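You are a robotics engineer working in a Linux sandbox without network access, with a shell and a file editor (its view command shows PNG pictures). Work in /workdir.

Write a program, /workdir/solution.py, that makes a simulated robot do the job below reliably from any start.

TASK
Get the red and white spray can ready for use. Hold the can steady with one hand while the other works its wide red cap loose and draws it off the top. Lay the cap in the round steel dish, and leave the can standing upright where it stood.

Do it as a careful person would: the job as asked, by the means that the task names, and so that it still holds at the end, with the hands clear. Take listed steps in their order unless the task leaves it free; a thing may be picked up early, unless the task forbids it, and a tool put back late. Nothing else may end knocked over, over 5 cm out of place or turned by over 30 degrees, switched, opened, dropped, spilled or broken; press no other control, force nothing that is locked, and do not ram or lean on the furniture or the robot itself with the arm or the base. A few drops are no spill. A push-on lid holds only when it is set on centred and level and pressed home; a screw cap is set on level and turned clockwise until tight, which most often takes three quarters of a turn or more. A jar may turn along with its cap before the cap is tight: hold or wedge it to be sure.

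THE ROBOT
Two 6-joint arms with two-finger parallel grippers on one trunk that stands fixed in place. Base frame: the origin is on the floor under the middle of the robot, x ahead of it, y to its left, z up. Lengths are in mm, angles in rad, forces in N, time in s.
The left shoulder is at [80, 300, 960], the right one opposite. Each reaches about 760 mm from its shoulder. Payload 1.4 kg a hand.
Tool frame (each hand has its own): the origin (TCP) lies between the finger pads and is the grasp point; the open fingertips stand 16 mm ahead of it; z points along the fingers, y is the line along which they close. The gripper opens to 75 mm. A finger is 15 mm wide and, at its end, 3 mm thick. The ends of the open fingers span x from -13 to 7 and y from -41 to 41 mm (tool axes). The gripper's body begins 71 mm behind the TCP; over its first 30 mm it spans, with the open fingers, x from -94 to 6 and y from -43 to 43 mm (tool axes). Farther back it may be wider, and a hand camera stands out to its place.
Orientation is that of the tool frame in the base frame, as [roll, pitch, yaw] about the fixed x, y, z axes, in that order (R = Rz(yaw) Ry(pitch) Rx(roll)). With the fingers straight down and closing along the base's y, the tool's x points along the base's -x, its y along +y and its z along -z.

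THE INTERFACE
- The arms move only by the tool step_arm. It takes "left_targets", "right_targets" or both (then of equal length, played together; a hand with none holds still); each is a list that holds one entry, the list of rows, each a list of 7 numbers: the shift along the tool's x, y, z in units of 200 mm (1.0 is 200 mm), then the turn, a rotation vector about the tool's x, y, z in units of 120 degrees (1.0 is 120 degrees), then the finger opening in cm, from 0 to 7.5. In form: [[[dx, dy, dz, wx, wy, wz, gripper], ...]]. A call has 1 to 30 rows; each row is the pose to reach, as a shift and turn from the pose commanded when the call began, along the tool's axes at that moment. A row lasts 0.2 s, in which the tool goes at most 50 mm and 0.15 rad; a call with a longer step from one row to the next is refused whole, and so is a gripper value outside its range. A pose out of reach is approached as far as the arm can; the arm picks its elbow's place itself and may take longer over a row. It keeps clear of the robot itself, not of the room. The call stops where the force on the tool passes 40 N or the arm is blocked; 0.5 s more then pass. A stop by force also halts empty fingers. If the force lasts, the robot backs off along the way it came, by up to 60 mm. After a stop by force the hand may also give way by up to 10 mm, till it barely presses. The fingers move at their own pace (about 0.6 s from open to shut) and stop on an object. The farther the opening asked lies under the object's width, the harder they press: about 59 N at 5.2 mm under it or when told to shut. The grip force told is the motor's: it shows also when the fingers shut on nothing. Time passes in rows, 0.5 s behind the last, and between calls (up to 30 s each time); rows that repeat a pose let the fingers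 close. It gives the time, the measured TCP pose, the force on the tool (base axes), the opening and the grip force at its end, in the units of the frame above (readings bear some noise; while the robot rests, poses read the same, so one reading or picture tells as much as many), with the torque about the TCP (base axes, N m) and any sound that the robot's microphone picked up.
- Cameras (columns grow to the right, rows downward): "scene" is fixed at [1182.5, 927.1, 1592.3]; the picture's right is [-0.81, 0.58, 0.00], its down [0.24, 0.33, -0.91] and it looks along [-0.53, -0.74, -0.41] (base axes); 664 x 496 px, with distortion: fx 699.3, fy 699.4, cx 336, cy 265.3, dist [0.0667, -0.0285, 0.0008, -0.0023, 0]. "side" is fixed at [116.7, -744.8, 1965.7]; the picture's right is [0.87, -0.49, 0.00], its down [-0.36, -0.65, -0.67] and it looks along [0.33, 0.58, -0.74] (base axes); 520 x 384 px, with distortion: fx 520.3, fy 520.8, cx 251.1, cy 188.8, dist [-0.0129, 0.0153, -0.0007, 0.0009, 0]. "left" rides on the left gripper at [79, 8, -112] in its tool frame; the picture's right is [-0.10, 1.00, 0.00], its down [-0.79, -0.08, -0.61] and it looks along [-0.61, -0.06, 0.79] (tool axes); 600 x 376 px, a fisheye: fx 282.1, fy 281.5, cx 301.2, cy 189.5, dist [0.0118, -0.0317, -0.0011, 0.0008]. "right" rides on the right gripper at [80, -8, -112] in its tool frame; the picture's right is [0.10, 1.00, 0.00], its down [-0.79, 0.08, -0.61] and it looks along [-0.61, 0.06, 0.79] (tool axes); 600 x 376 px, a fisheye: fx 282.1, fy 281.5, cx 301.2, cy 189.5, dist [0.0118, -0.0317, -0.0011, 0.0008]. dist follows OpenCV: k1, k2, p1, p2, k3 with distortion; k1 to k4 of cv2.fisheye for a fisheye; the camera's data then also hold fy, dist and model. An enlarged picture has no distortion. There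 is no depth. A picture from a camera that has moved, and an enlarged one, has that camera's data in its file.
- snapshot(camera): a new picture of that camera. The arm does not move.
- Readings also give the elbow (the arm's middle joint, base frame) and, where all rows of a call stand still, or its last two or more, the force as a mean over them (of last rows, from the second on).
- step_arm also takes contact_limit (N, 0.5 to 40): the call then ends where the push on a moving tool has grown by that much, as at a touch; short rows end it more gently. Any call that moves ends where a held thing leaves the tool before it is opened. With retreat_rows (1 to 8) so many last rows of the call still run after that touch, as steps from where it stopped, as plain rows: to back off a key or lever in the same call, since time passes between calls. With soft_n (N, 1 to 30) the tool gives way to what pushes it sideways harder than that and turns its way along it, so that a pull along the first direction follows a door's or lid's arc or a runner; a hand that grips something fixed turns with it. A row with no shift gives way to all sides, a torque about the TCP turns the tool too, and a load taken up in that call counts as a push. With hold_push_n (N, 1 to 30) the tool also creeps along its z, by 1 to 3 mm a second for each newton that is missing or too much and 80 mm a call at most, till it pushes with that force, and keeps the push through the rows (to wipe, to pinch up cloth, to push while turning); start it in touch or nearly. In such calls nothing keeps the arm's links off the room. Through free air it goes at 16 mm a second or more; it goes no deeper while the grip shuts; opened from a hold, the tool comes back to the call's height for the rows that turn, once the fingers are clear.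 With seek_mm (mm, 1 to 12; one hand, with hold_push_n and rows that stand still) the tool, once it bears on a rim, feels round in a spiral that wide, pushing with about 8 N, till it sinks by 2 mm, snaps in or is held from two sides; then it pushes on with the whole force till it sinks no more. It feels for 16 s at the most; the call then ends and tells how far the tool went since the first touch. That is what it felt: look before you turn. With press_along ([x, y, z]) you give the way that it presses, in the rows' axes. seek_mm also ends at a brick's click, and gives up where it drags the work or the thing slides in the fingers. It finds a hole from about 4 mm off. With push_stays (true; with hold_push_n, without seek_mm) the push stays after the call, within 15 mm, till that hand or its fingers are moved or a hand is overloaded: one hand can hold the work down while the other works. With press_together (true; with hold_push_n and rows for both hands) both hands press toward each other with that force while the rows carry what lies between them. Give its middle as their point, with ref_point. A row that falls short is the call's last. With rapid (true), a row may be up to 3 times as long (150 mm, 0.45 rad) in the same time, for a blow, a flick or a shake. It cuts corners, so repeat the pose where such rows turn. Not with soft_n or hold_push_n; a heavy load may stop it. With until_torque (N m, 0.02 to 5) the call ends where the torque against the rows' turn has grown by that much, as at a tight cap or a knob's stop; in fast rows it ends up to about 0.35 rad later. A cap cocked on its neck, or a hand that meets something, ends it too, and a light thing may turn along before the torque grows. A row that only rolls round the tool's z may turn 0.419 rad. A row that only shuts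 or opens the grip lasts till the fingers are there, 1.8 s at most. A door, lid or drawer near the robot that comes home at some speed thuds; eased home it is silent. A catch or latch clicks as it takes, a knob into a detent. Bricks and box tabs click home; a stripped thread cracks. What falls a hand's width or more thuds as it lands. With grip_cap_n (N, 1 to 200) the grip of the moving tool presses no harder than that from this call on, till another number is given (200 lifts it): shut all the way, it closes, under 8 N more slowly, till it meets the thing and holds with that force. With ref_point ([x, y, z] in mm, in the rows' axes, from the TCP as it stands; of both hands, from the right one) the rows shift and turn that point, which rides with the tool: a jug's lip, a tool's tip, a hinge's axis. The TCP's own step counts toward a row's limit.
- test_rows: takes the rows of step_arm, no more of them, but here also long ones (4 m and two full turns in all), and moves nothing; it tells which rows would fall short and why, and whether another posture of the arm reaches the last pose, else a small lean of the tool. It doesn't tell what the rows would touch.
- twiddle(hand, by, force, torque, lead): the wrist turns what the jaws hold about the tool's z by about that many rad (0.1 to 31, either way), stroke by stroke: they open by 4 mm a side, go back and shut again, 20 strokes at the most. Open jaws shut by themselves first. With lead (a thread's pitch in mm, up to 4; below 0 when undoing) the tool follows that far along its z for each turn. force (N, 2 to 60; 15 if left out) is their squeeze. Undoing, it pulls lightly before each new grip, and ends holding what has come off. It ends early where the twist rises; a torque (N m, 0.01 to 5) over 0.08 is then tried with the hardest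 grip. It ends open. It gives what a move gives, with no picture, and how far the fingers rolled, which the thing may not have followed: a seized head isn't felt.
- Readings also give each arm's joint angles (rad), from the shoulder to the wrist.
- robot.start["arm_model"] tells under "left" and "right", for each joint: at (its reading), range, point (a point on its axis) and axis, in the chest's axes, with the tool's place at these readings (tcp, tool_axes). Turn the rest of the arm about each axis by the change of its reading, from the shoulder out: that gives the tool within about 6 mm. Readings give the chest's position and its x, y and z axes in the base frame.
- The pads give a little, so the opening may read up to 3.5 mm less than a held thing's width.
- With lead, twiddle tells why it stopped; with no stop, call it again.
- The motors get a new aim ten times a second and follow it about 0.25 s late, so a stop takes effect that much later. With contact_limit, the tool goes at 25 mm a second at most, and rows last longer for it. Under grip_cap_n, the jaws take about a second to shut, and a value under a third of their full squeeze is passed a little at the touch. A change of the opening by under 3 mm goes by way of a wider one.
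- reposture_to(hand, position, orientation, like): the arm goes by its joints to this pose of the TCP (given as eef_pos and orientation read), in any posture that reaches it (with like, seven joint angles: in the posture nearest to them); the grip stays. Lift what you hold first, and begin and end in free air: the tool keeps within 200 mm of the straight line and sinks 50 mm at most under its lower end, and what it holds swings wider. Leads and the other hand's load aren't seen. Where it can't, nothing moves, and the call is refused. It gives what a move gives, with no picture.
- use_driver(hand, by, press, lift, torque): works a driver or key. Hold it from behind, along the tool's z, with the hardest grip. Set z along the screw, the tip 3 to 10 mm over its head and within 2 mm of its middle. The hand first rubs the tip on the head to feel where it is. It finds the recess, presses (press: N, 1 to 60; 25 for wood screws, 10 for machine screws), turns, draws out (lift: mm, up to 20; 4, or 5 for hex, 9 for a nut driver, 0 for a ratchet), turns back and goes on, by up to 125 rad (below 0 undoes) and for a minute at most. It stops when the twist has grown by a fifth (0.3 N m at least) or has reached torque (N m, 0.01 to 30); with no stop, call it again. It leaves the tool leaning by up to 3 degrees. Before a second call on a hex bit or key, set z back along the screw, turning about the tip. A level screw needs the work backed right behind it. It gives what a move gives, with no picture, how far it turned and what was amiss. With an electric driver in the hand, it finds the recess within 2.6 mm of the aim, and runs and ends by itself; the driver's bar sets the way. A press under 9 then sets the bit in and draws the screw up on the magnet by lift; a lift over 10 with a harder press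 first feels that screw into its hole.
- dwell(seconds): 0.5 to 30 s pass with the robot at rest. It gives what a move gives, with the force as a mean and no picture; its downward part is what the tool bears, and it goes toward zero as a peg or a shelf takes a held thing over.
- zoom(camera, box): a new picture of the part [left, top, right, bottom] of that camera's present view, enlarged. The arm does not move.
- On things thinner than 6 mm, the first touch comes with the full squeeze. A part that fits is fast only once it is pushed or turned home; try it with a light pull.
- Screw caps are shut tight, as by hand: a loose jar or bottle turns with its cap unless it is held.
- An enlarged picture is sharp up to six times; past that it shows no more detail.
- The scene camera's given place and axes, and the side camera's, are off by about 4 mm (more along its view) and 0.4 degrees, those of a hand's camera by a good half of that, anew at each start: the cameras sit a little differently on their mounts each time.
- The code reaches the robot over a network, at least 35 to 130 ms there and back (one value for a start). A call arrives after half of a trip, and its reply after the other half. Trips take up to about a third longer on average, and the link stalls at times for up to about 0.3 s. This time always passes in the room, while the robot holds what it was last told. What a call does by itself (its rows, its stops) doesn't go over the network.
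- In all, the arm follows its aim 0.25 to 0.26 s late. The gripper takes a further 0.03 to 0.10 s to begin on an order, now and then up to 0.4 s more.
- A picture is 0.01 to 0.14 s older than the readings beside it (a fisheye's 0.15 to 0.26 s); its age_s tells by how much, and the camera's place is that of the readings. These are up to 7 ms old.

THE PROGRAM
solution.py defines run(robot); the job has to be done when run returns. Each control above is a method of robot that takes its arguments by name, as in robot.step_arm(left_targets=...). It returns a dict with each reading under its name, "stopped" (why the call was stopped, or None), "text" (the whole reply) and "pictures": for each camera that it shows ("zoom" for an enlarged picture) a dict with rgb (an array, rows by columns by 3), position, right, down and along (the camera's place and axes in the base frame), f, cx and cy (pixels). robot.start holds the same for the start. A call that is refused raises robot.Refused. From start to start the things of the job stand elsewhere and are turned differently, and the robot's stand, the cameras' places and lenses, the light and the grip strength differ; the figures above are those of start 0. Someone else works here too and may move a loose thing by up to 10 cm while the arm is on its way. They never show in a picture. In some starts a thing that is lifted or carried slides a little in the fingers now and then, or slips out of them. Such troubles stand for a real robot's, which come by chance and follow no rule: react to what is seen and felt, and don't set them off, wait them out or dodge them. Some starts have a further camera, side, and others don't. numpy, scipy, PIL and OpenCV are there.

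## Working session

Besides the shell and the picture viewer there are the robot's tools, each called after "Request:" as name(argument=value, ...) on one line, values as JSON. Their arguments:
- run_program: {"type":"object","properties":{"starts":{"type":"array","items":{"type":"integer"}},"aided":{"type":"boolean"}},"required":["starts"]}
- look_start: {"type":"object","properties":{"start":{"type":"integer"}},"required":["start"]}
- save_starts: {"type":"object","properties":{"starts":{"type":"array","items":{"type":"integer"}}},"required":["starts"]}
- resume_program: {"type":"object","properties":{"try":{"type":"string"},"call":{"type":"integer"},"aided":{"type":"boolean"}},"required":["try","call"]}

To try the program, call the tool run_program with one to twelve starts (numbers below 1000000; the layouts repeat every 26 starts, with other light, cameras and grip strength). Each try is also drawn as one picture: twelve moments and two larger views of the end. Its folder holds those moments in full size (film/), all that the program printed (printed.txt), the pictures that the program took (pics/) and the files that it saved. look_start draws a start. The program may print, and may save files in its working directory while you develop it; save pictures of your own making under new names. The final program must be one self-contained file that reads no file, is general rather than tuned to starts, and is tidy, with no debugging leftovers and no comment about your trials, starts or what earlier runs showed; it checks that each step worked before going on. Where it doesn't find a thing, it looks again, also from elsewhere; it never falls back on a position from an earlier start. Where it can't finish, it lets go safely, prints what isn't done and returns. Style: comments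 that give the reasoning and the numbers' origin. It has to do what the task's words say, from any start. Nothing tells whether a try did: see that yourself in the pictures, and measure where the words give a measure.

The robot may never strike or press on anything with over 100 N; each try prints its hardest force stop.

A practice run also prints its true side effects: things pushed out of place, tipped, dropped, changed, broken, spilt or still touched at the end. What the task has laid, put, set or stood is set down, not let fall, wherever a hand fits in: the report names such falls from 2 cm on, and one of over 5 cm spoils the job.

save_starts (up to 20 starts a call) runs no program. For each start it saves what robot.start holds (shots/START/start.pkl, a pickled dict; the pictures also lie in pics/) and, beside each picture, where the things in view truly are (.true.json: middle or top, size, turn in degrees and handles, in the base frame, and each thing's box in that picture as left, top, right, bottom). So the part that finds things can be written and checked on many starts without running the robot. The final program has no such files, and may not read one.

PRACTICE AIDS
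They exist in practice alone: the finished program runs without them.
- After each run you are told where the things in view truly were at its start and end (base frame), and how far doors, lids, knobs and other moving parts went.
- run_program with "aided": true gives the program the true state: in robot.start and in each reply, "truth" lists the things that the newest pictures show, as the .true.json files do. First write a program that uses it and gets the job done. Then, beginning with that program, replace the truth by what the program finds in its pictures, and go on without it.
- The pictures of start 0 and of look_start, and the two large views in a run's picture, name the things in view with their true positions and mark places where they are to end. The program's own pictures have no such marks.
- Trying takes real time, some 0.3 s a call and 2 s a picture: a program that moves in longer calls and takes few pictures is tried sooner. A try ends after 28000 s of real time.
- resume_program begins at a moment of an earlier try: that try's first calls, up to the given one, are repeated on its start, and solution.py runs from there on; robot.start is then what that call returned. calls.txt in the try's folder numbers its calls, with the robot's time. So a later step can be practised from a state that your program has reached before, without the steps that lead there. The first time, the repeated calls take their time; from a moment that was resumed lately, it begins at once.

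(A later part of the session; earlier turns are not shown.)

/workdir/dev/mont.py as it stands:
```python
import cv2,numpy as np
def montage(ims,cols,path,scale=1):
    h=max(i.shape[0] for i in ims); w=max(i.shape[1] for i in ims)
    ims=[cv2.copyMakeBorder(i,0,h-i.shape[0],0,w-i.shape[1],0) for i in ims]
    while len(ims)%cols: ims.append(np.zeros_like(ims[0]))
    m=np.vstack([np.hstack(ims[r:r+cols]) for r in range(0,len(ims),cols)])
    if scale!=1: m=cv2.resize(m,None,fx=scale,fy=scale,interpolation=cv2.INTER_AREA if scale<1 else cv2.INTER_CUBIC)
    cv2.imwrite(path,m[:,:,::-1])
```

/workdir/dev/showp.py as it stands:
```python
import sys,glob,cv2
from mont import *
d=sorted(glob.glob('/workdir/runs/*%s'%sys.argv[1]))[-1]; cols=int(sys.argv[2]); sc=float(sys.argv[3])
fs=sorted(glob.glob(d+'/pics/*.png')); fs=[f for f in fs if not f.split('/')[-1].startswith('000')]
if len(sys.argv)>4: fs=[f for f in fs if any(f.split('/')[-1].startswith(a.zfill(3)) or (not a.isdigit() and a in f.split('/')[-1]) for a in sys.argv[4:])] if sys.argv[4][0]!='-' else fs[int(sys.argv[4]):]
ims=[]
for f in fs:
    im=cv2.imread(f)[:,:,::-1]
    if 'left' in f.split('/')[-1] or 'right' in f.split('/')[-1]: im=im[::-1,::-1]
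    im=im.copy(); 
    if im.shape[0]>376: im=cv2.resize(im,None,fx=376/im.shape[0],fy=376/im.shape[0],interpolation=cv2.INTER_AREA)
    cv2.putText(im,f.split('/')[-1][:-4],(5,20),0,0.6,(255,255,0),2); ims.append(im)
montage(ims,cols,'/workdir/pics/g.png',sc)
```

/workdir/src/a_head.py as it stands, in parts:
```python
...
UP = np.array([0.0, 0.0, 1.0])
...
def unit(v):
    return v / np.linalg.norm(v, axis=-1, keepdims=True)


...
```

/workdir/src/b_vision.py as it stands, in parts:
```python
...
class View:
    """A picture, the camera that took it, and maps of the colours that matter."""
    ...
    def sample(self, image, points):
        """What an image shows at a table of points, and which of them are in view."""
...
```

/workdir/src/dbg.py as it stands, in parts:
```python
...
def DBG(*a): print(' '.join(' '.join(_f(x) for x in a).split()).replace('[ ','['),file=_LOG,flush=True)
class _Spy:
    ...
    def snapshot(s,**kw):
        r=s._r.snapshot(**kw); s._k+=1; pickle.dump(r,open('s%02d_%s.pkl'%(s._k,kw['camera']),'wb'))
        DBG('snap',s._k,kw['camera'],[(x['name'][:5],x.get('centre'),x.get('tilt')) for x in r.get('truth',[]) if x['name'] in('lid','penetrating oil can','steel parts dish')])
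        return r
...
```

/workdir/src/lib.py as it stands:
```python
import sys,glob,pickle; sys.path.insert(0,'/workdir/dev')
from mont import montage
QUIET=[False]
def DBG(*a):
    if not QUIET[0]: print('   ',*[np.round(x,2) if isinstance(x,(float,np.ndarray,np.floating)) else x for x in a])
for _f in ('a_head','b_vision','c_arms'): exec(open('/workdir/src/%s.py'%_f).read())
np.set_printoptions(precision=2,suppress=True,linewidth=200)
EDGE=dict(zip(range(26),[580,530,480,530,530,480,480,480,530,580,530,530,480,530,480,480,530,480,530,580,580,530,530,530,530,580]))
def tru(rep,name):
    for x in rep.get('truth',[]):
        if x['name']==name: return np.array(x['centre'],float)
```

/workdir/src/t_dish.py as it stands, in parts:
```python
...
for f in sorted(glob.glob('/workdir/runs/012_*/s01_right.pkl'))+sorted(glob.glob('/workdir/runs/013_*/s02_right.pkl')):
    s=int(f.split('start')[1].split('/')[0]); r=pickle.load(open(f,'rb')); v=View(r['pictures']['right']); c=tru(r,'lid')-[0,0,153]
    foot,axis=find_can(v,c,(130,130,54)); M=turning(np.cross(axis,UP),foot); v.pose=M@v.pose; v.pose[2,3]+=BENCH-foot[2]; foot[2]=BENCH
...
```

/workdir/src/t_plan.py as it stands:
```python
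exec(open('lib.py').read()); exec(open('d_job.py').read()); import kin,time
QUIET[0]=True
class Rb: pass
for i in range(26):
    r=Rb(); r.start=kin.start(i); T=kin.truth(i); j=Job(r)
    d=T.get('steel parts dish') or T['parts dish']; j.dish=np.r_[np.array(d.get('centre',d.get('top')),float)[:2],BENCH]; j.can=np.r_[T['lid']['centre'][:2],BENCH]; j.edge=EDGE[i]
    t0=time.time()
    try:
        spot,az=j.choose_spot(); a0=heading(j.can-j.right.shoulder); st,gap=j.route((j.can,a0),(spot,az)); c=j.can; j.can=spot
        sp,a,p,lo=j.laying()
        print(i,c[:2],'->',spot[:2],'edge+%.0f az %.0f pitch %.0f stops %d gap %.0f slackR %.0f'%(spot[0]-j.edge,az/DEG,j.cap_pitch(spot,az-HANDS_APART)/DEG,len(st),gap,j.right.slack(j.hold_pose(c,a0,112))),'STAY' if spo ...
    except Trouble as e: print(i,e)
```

```bash
cd /workdir/runs && cat 013_start1/log.txt | cut -c1-220; cd ../src; python3 t_plan.py
```

```text
snap 1 side ((penet (684.00 -67.00 1021.00) 0) (steel (645.00 185.00 961.00) 0) (lid (684.00 -67.00 1093.00) 0))
can 0.74 0.93 [688.39 -56.4 940. ] [0. -0. 1.] [692. -54. 940.]
move t5 r [481.9 -136.6 1125.7] [20.6 50.6 0.1] w75.0 F[-3 -2 -2] lead[0 2 -2] -> [483.2 -135.9 1120. ] [21.2 52. 0. ]
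snap 2 right ((penet (684.00 -67.00 1021.00) 0) (lid (684.00 -67.00 1093.00) 0) (steel (645.00 185.00 961.00) 0))
can 0.96 0.88 [691.03 -70.5 955.68] [-0.04 -0.01 1. ] [688.39 -68.4 958. ]
sight t5 r [476.3 -137.4 1117.7] [21.2 52.6 0.9] w75.0 F[-3 -2 -2] lead[0 2 -2] [679.16 -72.17 940. ] [9.36 1.23 2.63] [-0.35 2.02 0.29]
edge 0.61 (156.00 -0.02)
dish ([640.05 178.43 940. ] 0.61)
survey [677.55 -67.57 940. ] 521.55 [640.05 178.43 940. ]
plan (187.48 [591.55 -51.57 940. ] 0.52)
move t9 r [573.5 -104. 1066.7] [21. 10. -0.3] w75.0 F[0 0 2] lead[1 -1 -8] -> [574.6 -106.3 1060. ] [20.6 10. 0. ]
snap 3 right ((penet (684.00 -67.00 1021.00) 0) (lid (684.00 -67.00 1093.00) 0) (steel (645.00 185.00 961.00) 0))
can 0.81 0.99 [675.59 -67.08 939.42] [0.04 0.01 1. ] [725.55 -49.57 958. ]
yaw -0.09 [109.11 36.87] [103.2 35.05]
sight t9 r [576.4 -103.8 1062.8] [20.9 7.7 -0.8] w75.0 F[0 0 2] lead[1 -1 -8] [683.62 -66.17 940. ] [12.88 1.6 5.92] [-0.8 -0.28 -0.93]
move t10 r [653.7 -77.5 1037.8] [20.8 10. -0.2] w75.0 F[-7 -1 -1] lead[3 0 -6] -> [655.5 -76.7 1040. ] [20.6 10. 0. ]
snap 4 right ((penet (684.00 -67.00 1021.00) 0) (lid (684.00 -67.00 1093.00) 0) (steel (645.00 185.00 961.00) 0))
can 0.78 0.90 [685.57 -61.26 938.43] [-0.04 -0.02 1. ] [689.62 -60.17 946. ]
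yaw 2.30 [69.95 24.48] [74.37 22.72]
sight t10 r [648.7 -73.1 1040.7] [23.1 12.3 -0.4] w75.0 F[-7 -1 -1] lead[3 0 -6] [676.33 -57.59 940. ] [10.63 7.42 2.23] [-3. 2.03 -1.62]
move t14 r [653.7 -65.9 1039.3] [20.5 9.9 0.1] w75.0 F[1 0 1] lead[-1 1 -9] -> [652.9 -66.4 1040. ] [20.6 10. 0. ]
move t16 r [679.1 -55.8 1039.5] [20.6 10.2 0.1] w75.0 F[-5 -2 -1] lead[1 0 -5] -> [679.1 -56.5 1040. ] [20.6 10. 0. ]
snap 5 side ((penet (684.00 -67.00 1021.00) 0) (lid (684.00 -67.00 1093.00) 0) (steel (645.00 185.00 961.00) 0))
dish ([648.83 196. 940. ] 0.64)
rough dish [648.83 196. 940. ] [638.83 188.41 940. ]
plan (186.37 [590.33 -49.59 940. ] 0.52)
jaws t19 r [679.1 -55.4 1039.5] [20.7 10.2 0.1] w65.0 F[-4 -2 1] lead[1 0 -5]
load t20 r [678.8 -56.1 1040.8] [20.7 10.3 0. ] w65.0 F[-5 -2 -3] lead[3 1 17]
move t26 r [679.9 -55.6 1050.5] [20.6 10.2 -0.1] w65.0 F[-2 0 -5] lead[4 1 48] -> [679.1 -56.5 1052. ] [20.6 10. 0. ]
move t28 r [592.2 -47.6 1053.6] [30.5 9.7 0.5] w65.0 F[6 1 -2] lead[1 1 44] -> [592.9 -48.1 1052. ] [30. 10. 0.]
down t30 r [591.6 -48. 1049.2] [30.6 9.5 0.5] w65.0 F[4 2 -2] lead[1 2 40] 3.60
down t30 r [590.4 -48.1 1045.4] [30.5 9.2 0.5] w65.0 F[4 2 -2] lead[3 2 36] 7.80
down t32 r [589.7 -49. 1041.9] [30.6 8.6 0.4] w65.0 F[1 0 -2] lead[3 3 32] 12.31
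down t33 r [589.7 -48.8 1041.6] [30.5 7.6 0.2] w65.0 F[1 1 -1] lead[4 3 24] 20.02
down t34 r [590.2 -48.4 1041.8] [30.5 6.3 0.1] w65.0 F[-1 0 1] lead[3 3 16] 28.23
down t36 r [591.4 -47.7 1042.4] [30.5 4.9 -0.1] w65.0 F[-1 0 1] lead[2 2 7] 36.86
jaws t37 r [593. -46.9 1049.5] [30.5 3.2 -0.6] w75.0 F[-2 0 2] lead[1 1 0]
move t40 r [593.3 -47.4 983.2] [30.1 9.7 -0.1] w75.0 F[1 0 2] lead[1 -1 -10] -> [592.9 -48.1 982. ] [30. 10. 0.]
jaws t42 r [593.3 -47.2 983.1] [30.1 9.6 -0.1] w64.7 F[-2 -1 2] lead[1 -1 -10]
move t44 l [489.6 68.4 1126.1] [-49.6 20.5 -0.6] w75.0 F[-4 2 -2] lead[2 -3 3] -> [493.9 65.3 1127. ] [-50. 20. -0.]
snap 6 left ((penet (609.00 -54.00 1021.00) 0) (lid (609.00 -54.00 1093.00) 0) (steel (645.00 185.00 961.00) 0))
can 0.99 0.78 [602.71 -52.66 925.02] [0.05 -0.04 1. ] [620.33 -67.59 928. ]
sight t44 l [466.5 78.7 1130. ] [-49.3 16.8 0.4] w75.0 F[-4 2 -2] lead[2 -3 3] [590.33 -49.59 940. ] [4.47 -10.93 -22.72] [-0.32 -3.65 0.97]
move t46 l [534.8 15.7 1103.5] [-50.5 14.9 0.1] w75.0 F[-5 3 -3] lead[3 -3 1] -> [535.7 15.5 1102. ] [-50. 15. 0.]
snap 7 left ((penet (609.00 -54.00 1021.00) 0) (lid (609.00 -54.00 1093.00) 0) (steel (645.00 185.00 961.00) 0))
can 0.85 0.90 [592.79 -47.65 937.03] [-0.01 0.01 1. ] [602.33 -55.59 940. ]
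yaw 1.82 [69.33 -61.7 ] [69.77 -66.17]
sight t46 l [532.3 10.3 1107.7] [-48.7 15.8 -0.1] w75.0 F[-5 3 -3] lead[3 -3 1] [590.33 -49.59 940. ] [-0.31 -16.35 -21.57] [-2.02 -2.81 0.29]
move t50 l [571.3 -27.2 1103.8] [-50.1 14.7 -0.1] w75.0 F[0 0 1] lead[0 -2 -10] -> [571. -26.6 1102. ] [-50. 15. 0.]
snap 8 left ((penet (609.00 -54.00 1021.00) 0) (lid (609.00 -54.00 1093.00) 0) (steel (645.00 185.00 961.00) 0))
can 0.82 0.85 [588.94 -48.59 938.36] [0. -0.01 1. ] [602.33 -67.59 940. ]
yaw -0.54 [42.74 -37.14] [43.19 -36.82]
sight t50 l [572.3 -27.1 1105.3] [-50.7 14.3 -0.1] w75.0 F[0 0 1] lead[0 -2 -10] [590.33 -49.59 940. ] [-1.88 -15.58 -21.48] [-1.49 -3.17 0.42]
move t56 l [573.8 -31.3 1102.2] [-50.2 15.1 -0. ] w75.0 F[-1 1 -1] lead[0 0 -4] -> [574.3 -30.4 1102. ] [-50. 15. 0.]
move t57 l [588.4 -45.2 1101.3] [-49.8 15.1 0.2] w75.0 F[-9 6 -4] lead[0 -3 -4] -> [588.4 -47.3 1102. ] [-50. 15. 0.]
jaws t59 l [589.4 -44.9 1101.8] [-49.4 15. 0.3] w64.4 F[-2 1 0] lead[-1 -3 -4]
pull 1.50 t60 l [589.3 -46.6 1102. ] [-45. 15. 0.4] w64.1 F[1 2 0] lead[-1 -3 8] t60 r [593.3 -47.2 982.8] [30.5 9.6 0. ] w64.7 F[2 0 3] lead[-1 -2 -22]
pull 3.00 t61 l [594.2 -41.8 1103.6] [-52.8 15.4 -0. ] w64.1 F[-1 0 -4] lead[-6 -5 20] t61 r [596. -48.5 982.3] [29.1 9.1 0.5] w64.7 F[-1 0 4] lead[-6 -1 -33]
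pull 4.50 t62 l [589.9 -45.1 1103. ] [-44.6 14.9 0.9] w64.1 F[6 -2 -1] lead[-4 -6 32] t62 r [594.7 -44.5 981.5] [31.2 8.7 -0. ] w64.7 F[-2 -2 6] lead[-6 -6 -44]
pull 6.00 t64 l [595.2 -40.4 1104.8] [-52.5 16. 0.1] w64.1 F[7 -4 -2] lead[-8 -7 45] t64 r [597.2 -45.5 981.2] [29.2 8.3 0.6] w64.7 F[-4 -1 5] lead[-10 -6 -56]
pull 7.50 t65 l [590.4 -41.8 1104.1] [-44.3 15.1 1.2] w64.1 F[2 2 -3] lead[-7 -9 56] t65 r [596.3 -41.9 980.3] [31.8 7.8 -0.3] w64.7 F[-5 -3 7] lead[-11 -10 -67]
!! None (heard: pop)
pull 9.00 t66 l [595.7 -43.2 1121.1] [-53.8 13.6 0.9] w64.7 F[3 -3 -2] lead[-9 -4 54] t66 r [601.2 -42.8 979.7] [29.5 7.2 0.2] w64.7 F[-7 -3 7] lead[-18 -10 -78]
!! None (left hand out of reach, approached as far as the arm can: row 2 (row 2: the arm is stretched; short by 7.0 mm and 0.105 rad))
!! None (left hand out of reach, approached as far as the arm can: row 1 (row 1: the arm is stretched; short by 6.0 mm and 0.07 rad))
!! None (left hand out of reach, approached as far as the arm can: row 1 (row 1: the arm is stretched; short by 7.0 mm and 0.052 rad))
!! None (left hand out of reach, approached as far as the arm can: row 1 (row 1: the arm is stretched; short by 7.0 mm and 0.052 rad))
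!! None (left hand out of reach, approached as far as the arm can: row 1 (row 1: the arm is stretched; short by 7.0 mm and 0.052 rad))
move t72 l [585. -44.5 1154.3] [-52.9 11.4 1.8] w64.1 F[3 0 1] lead[14 -9 -51] -> [588.4 -47.3 1152. ] [-50. 15. 0.]
snap 9 side ((penet (615.00 -50.00 1021.00) 1) (lid (606.00 -57.00 1151.00) 5) (steel (645.00 185.00 961.00) 0))
dish ([586.33 338.5 940. ] 0.32)
snap 10 scene ((penet (615.00 -50.00 1021.00) 1) (lid (606.00 -57.00 1144.00) 4) (steel (645.00 185.00 961.00) 0))
dish ([651.33 188.5 940. ] 0.67)
rough dish [651.33 188.5 940. ] [638.83 188.41 940. ]
move t77 l [636.5 204.5 1104.8] [-20.6 18.2 -18.1] w63.8 F[0 -1 0] lead[-92 1 0] -> [530.8 209.2 1152. ] [-10.9 20. -0. ]
move t78 l [568.7 225.6 1025.8] [-3.1 27.5 1.4] w63.8 F[4 0 2] lead[-130 -18 47] -> [530.8 209.2 1075. ] [-10.9 35. -0. ]
snap 11 left ((penet (614.00 -50.00 1021.00) 1) (lid (580.00 239.00 1010.00) 10) (steel (645.00 185.00 961.00) 0))
dish ([622.33 146.91 936. ] 0.37)
snap 12 side ((penet (614.00 -50.00 1021.00) 1) (lid (580.00 239.00 1010.00) 10) (steel (645.00 185.00 961.00) 0))
dish ([651.33 193.5 940. ] 0.57)
rough dish [651.33 193.5 940. ] [638.83 188.41 940. ]
move t83 l [476.4 254.8 1117.7] [-9.2 20.2 1.1] w63.8 F[0 -2 -2] lead[-75 -64 81] -> [530.8 209.2 1152. ] [-10.9 20. -0. ]
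move t85 l [520.1 188.9 1108.3] [-9. 34. 6.9] w63.8 F[-6 1 -3] lead[-65 -44 46] -> [530.8 209.2 1075. ] [-10.9 35. -0. ]
snap 13 left ((penet (614.00 -50.00 1021.00) 1) (lid (532.00 201.00 1091.00) 17) (steel (645.00 185.00 961.00) 0))
dish ([632.33 174.41 944. ] 0.60)
laying [629.4 175.05 940. ] -12.38 26.00 41.38
move t93 l [650. 156.5 1048.7] [-11.6 25.9 1.4] w63.8 F[5 -2 2] lead[-102 15 -2] -> [629.4 175.1 1040. ] [-12.4 26. -0. ]
TROUBLE the left hand did not get to its place
0 [ 635. -134.] -> [634. -38.] edge+54 az 40 pitch 10 stops 1 gap 144 slackR 121  lay short 3 az -8 p 26 0.4s
1 [684. -67.] -> [600. -35.] edge+70 az 30 pitch 15 stops 1 gap 117 slackR 60  lay short 3 az -11 p 26 0.3s
2 [520. -81.] -> [520. -81.] edge+40 az 30 pitch 15 stops 1 gap 106 slackR 198 STAY lay short 3 az -19 p 26 0.3s
3 [ 676. -162.] -> [584. -66.] edge+54 az 30 pitch 15 stops 1 gap 28 slackR 92  lay short 3 az -23 p 26 0.4s
4 [ 591. -250.] -> [592. -50.] edge+62 az 30 pitch 15 stops 1 gap 100 slackR 178  lay short 3 az -14 p 26 0.4s
5 [ 565. -143.] -> [ 542. -127.] edge+62 az 30 pitch 15 stops 1 gap 179 slackR 182  lay short 3 az -15 p 26 0.3s
6 [ 524. -246.] -> [ 542. -126.] edge+62 az 30 pitch 15 stops 1 gap 55 slackR 232  lay short 3 az -28 p 26 0.4s
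7 [522. -40.] -> [522. -40.] edge+42 az 30 pitch 15 stops 1 gap 133 slackR 181 STAY lay short 3 az -11 p 26 0.2s
8 [ 607. -279.] -> [584. -79.] edge+54 az 40 pitch 15 stops 1 gap 64 slackR 166  lay short 3 az -21 p 26 0.4s
9 [ 620. -186.] -> [634. -34.] edge+54 az 40 pitch 10 stops 1 gap 70 slackR 145  lay short 3 az -15 p 26 0.4s
10 [663. -79.] -> [592. -47.] edge+62 az 30 pitch 15 stops 1 gap 65 slackR 82  lay short 3 az -17 p 26 0.4s
11 [ 658. -119.] -> [592. -47.] edge+62 az 30 pitch 15 stops 1 gap 95 slackR 98  lay short 3 az -14 p 26 0.4s
12 [ 550. -197.] -> [ 542. -157.] edge+62 az 30 pitch 10 stops 1 gap 35 slackR 206  lay short 3 az -32 p 26 0.4s
13 [588. -67.] -> [588. -67.] edge+58 az 40 pitch 15 stops 1 gap 124 slackR 140 STAY lay short 3 az -13 p 26 0.4s
14 [ 597. -222.] -> [ 550. -182.] edge+70 az 30 pitch 5 stops 1 gap 27 slackR 170  lay short 3 az -34 p 26 0.5s
15 [568. -92.] -> [550. -92.] edge+70 az 30 pitch 15 stops 1 gap 180 slackR 165  lay short 3 az -11 p 26 0.3s
16 [624. -28.] -> [600. -28.] edge+70 az 30 pitch 15 stops 1 gap 38 slackR 96  lay short 3 az -17 p 26 0.3s
17 [536. -84.] -> [536. -84.] edge+56 az 30 pitch 15 stops 1 gap 82 slackR 187 STAY lay short 3 az -21 p 26 0.3s
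18 [601. -96.] -> [601. -96.] edge+71 az 30 pitch 5 stops 1 gap 131 slackR 139 STAY lay short 3 az -15 p 26 0.3s
19 [621. -98.] -> [621. -98.] edge+41 az 40 pitch 5 stops 1 gap 130 slackR 123 STAY lay short 3 az -15 p 26 0.4s
20 [ 649. -210.] -> [626. -90.] edge+46 az 40 pitch 5 stops 1 gap 24 slackR 124  lay short 27 az -32 p 12 0.5s
21 [603. -39.] -> [603. -39.] edge+73 az 20 pitch 10 stops 1 gap 65 slackR 118 STAY lay short 3 az -17 p 26 0.3s
22 [ 613. -160.] -> [584. -80.] edge+54 az 40 pitch 15 stops 1 gap 189 slackR 146  lay short 3 az -9 p 26 0.4s
23 [720. -77.] -> [592. -45.] edge+62 az 30 pitch 15 stops 1 gap 32 slackR 31  lay short 3 az -20 p 26 0.3s
24 [ 637. -246.] -> [584. -78.] edge+54 az 40 pitch 15 stops 1 gap 128 slackR 138  lay short 3 az -15 p 26 0.4s
25 [627. -90.] -> [634. -34.] edge+54 az 40 pitch 10 stops 1 gap 62 slackR 116  lay short 3 az -15 p 26 0.4s
```

View /workdir/runs/013_start13/film.png

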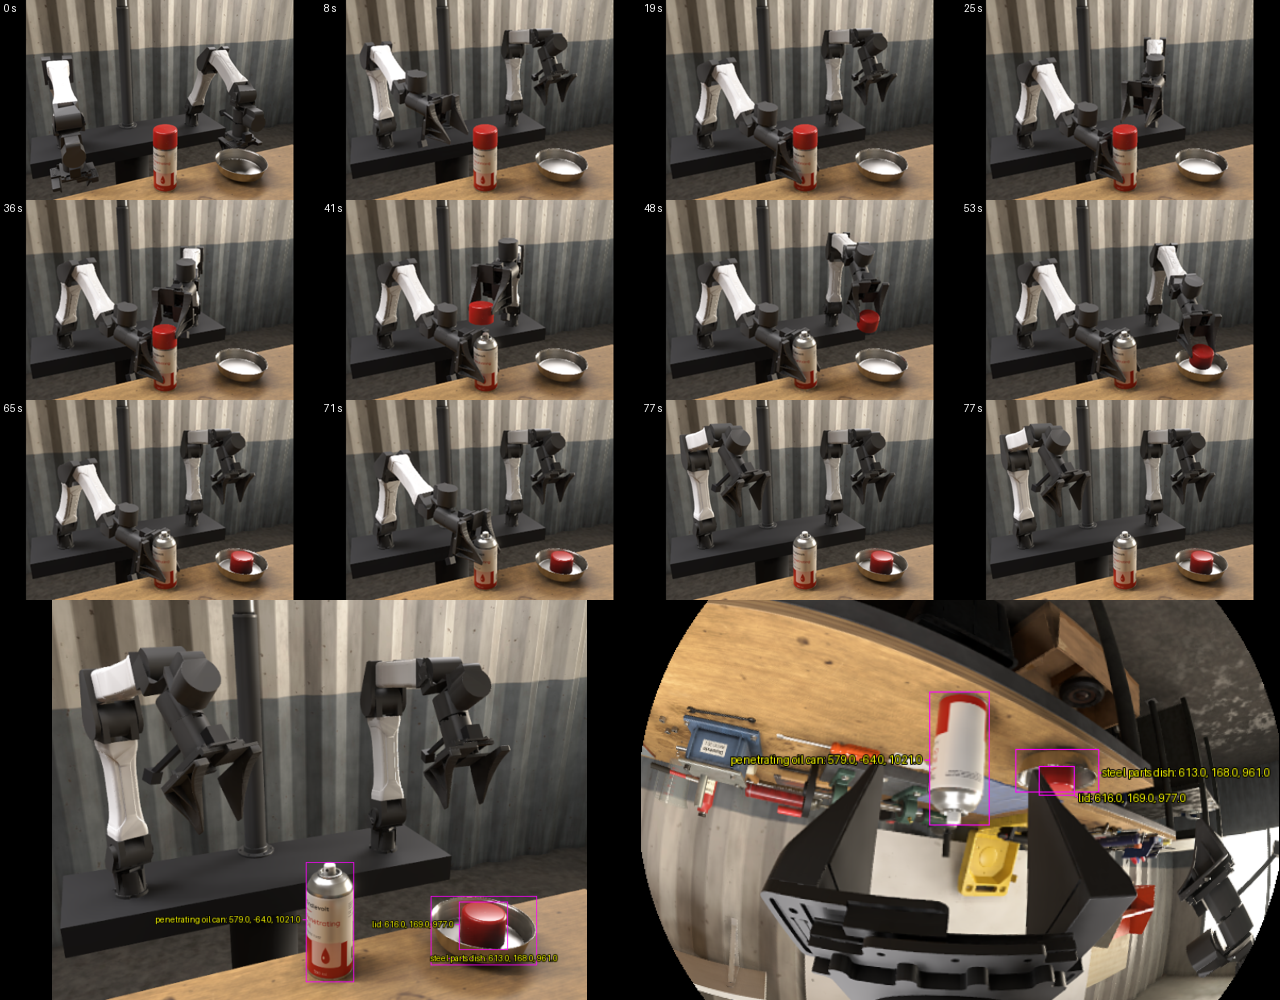

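```bash
cd /workdir/dev && python3 showp.py 013_start13 4 0.8 right left
```

```text
(no output)
```

View /workdir/pics/g.png

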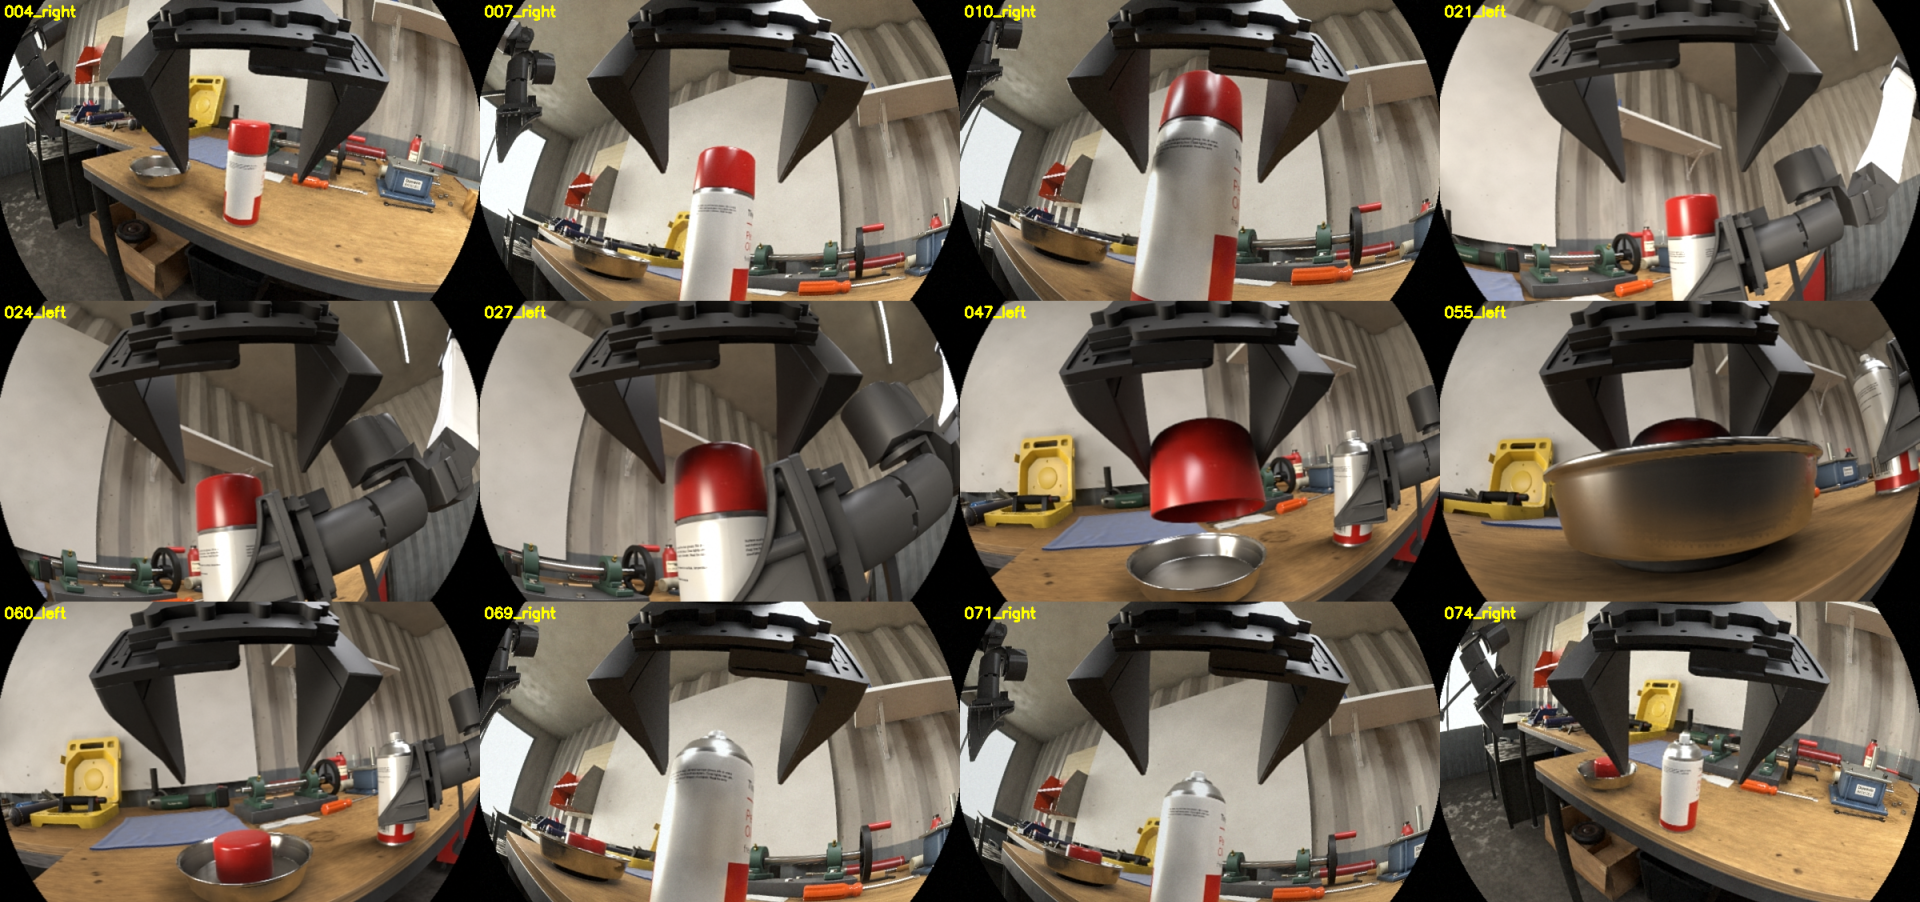

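```bash
cd /workdir/src && cat > t_bare0.py <<'EOF'
exec(open('lib.py').read())
ims=[]
for f in ['013_start13/s13_right','013_start13/s15_right','013_start13/s12_left','013_start13/s16_scene']:
    r=pickle.load(open('/workdir/runs/%s.pkl'%f,'rb')); v=View(r['pictures'][f.split('_')[-1]]); c=tru(r,'penetrating oil can')-[0,0,81]
    front=unit((v.position-c)*[1,1,0]); ac=np.cross(UP,front)
    hs=np.arange(185,-25,-0.25); ws=np.arange(-55,55,0.25)
    P=c+hs[:,None,None]*UP+ws[None,:,None]*ac
    im,seen=v.sample(np.asarray(r['pictures'][f.split('_')[-1]]['rgb']),P); im=im.copy()
    for h in range(-20,185,10):
        y=int((185-h)*4); cv2.line(im,(0,y),(20,y),(0,255,0),1); cv2.putText(im,str(h),(22,y+4),0,0.4,(0,255,0),1)
    for w in range(-50,51,10): x=int((w+55)*4); cv2.line(im,(x,0),(x,15),(0,255,0),1)
    print(f,(v.position-c).round())
    ims.append(im)
montage(ims,4,'/workdir/pics/g.png',1)
EOF
python3 t_bare0.py
```

```text
013_start13/s13_right [-134.  -91.   58.]
013_start13/s15_right [-293. -183.  220.]
013_start13/s12_left [-202.  301.  138.]
013_start13/s16_scene [ 635. -270.  477.]
```

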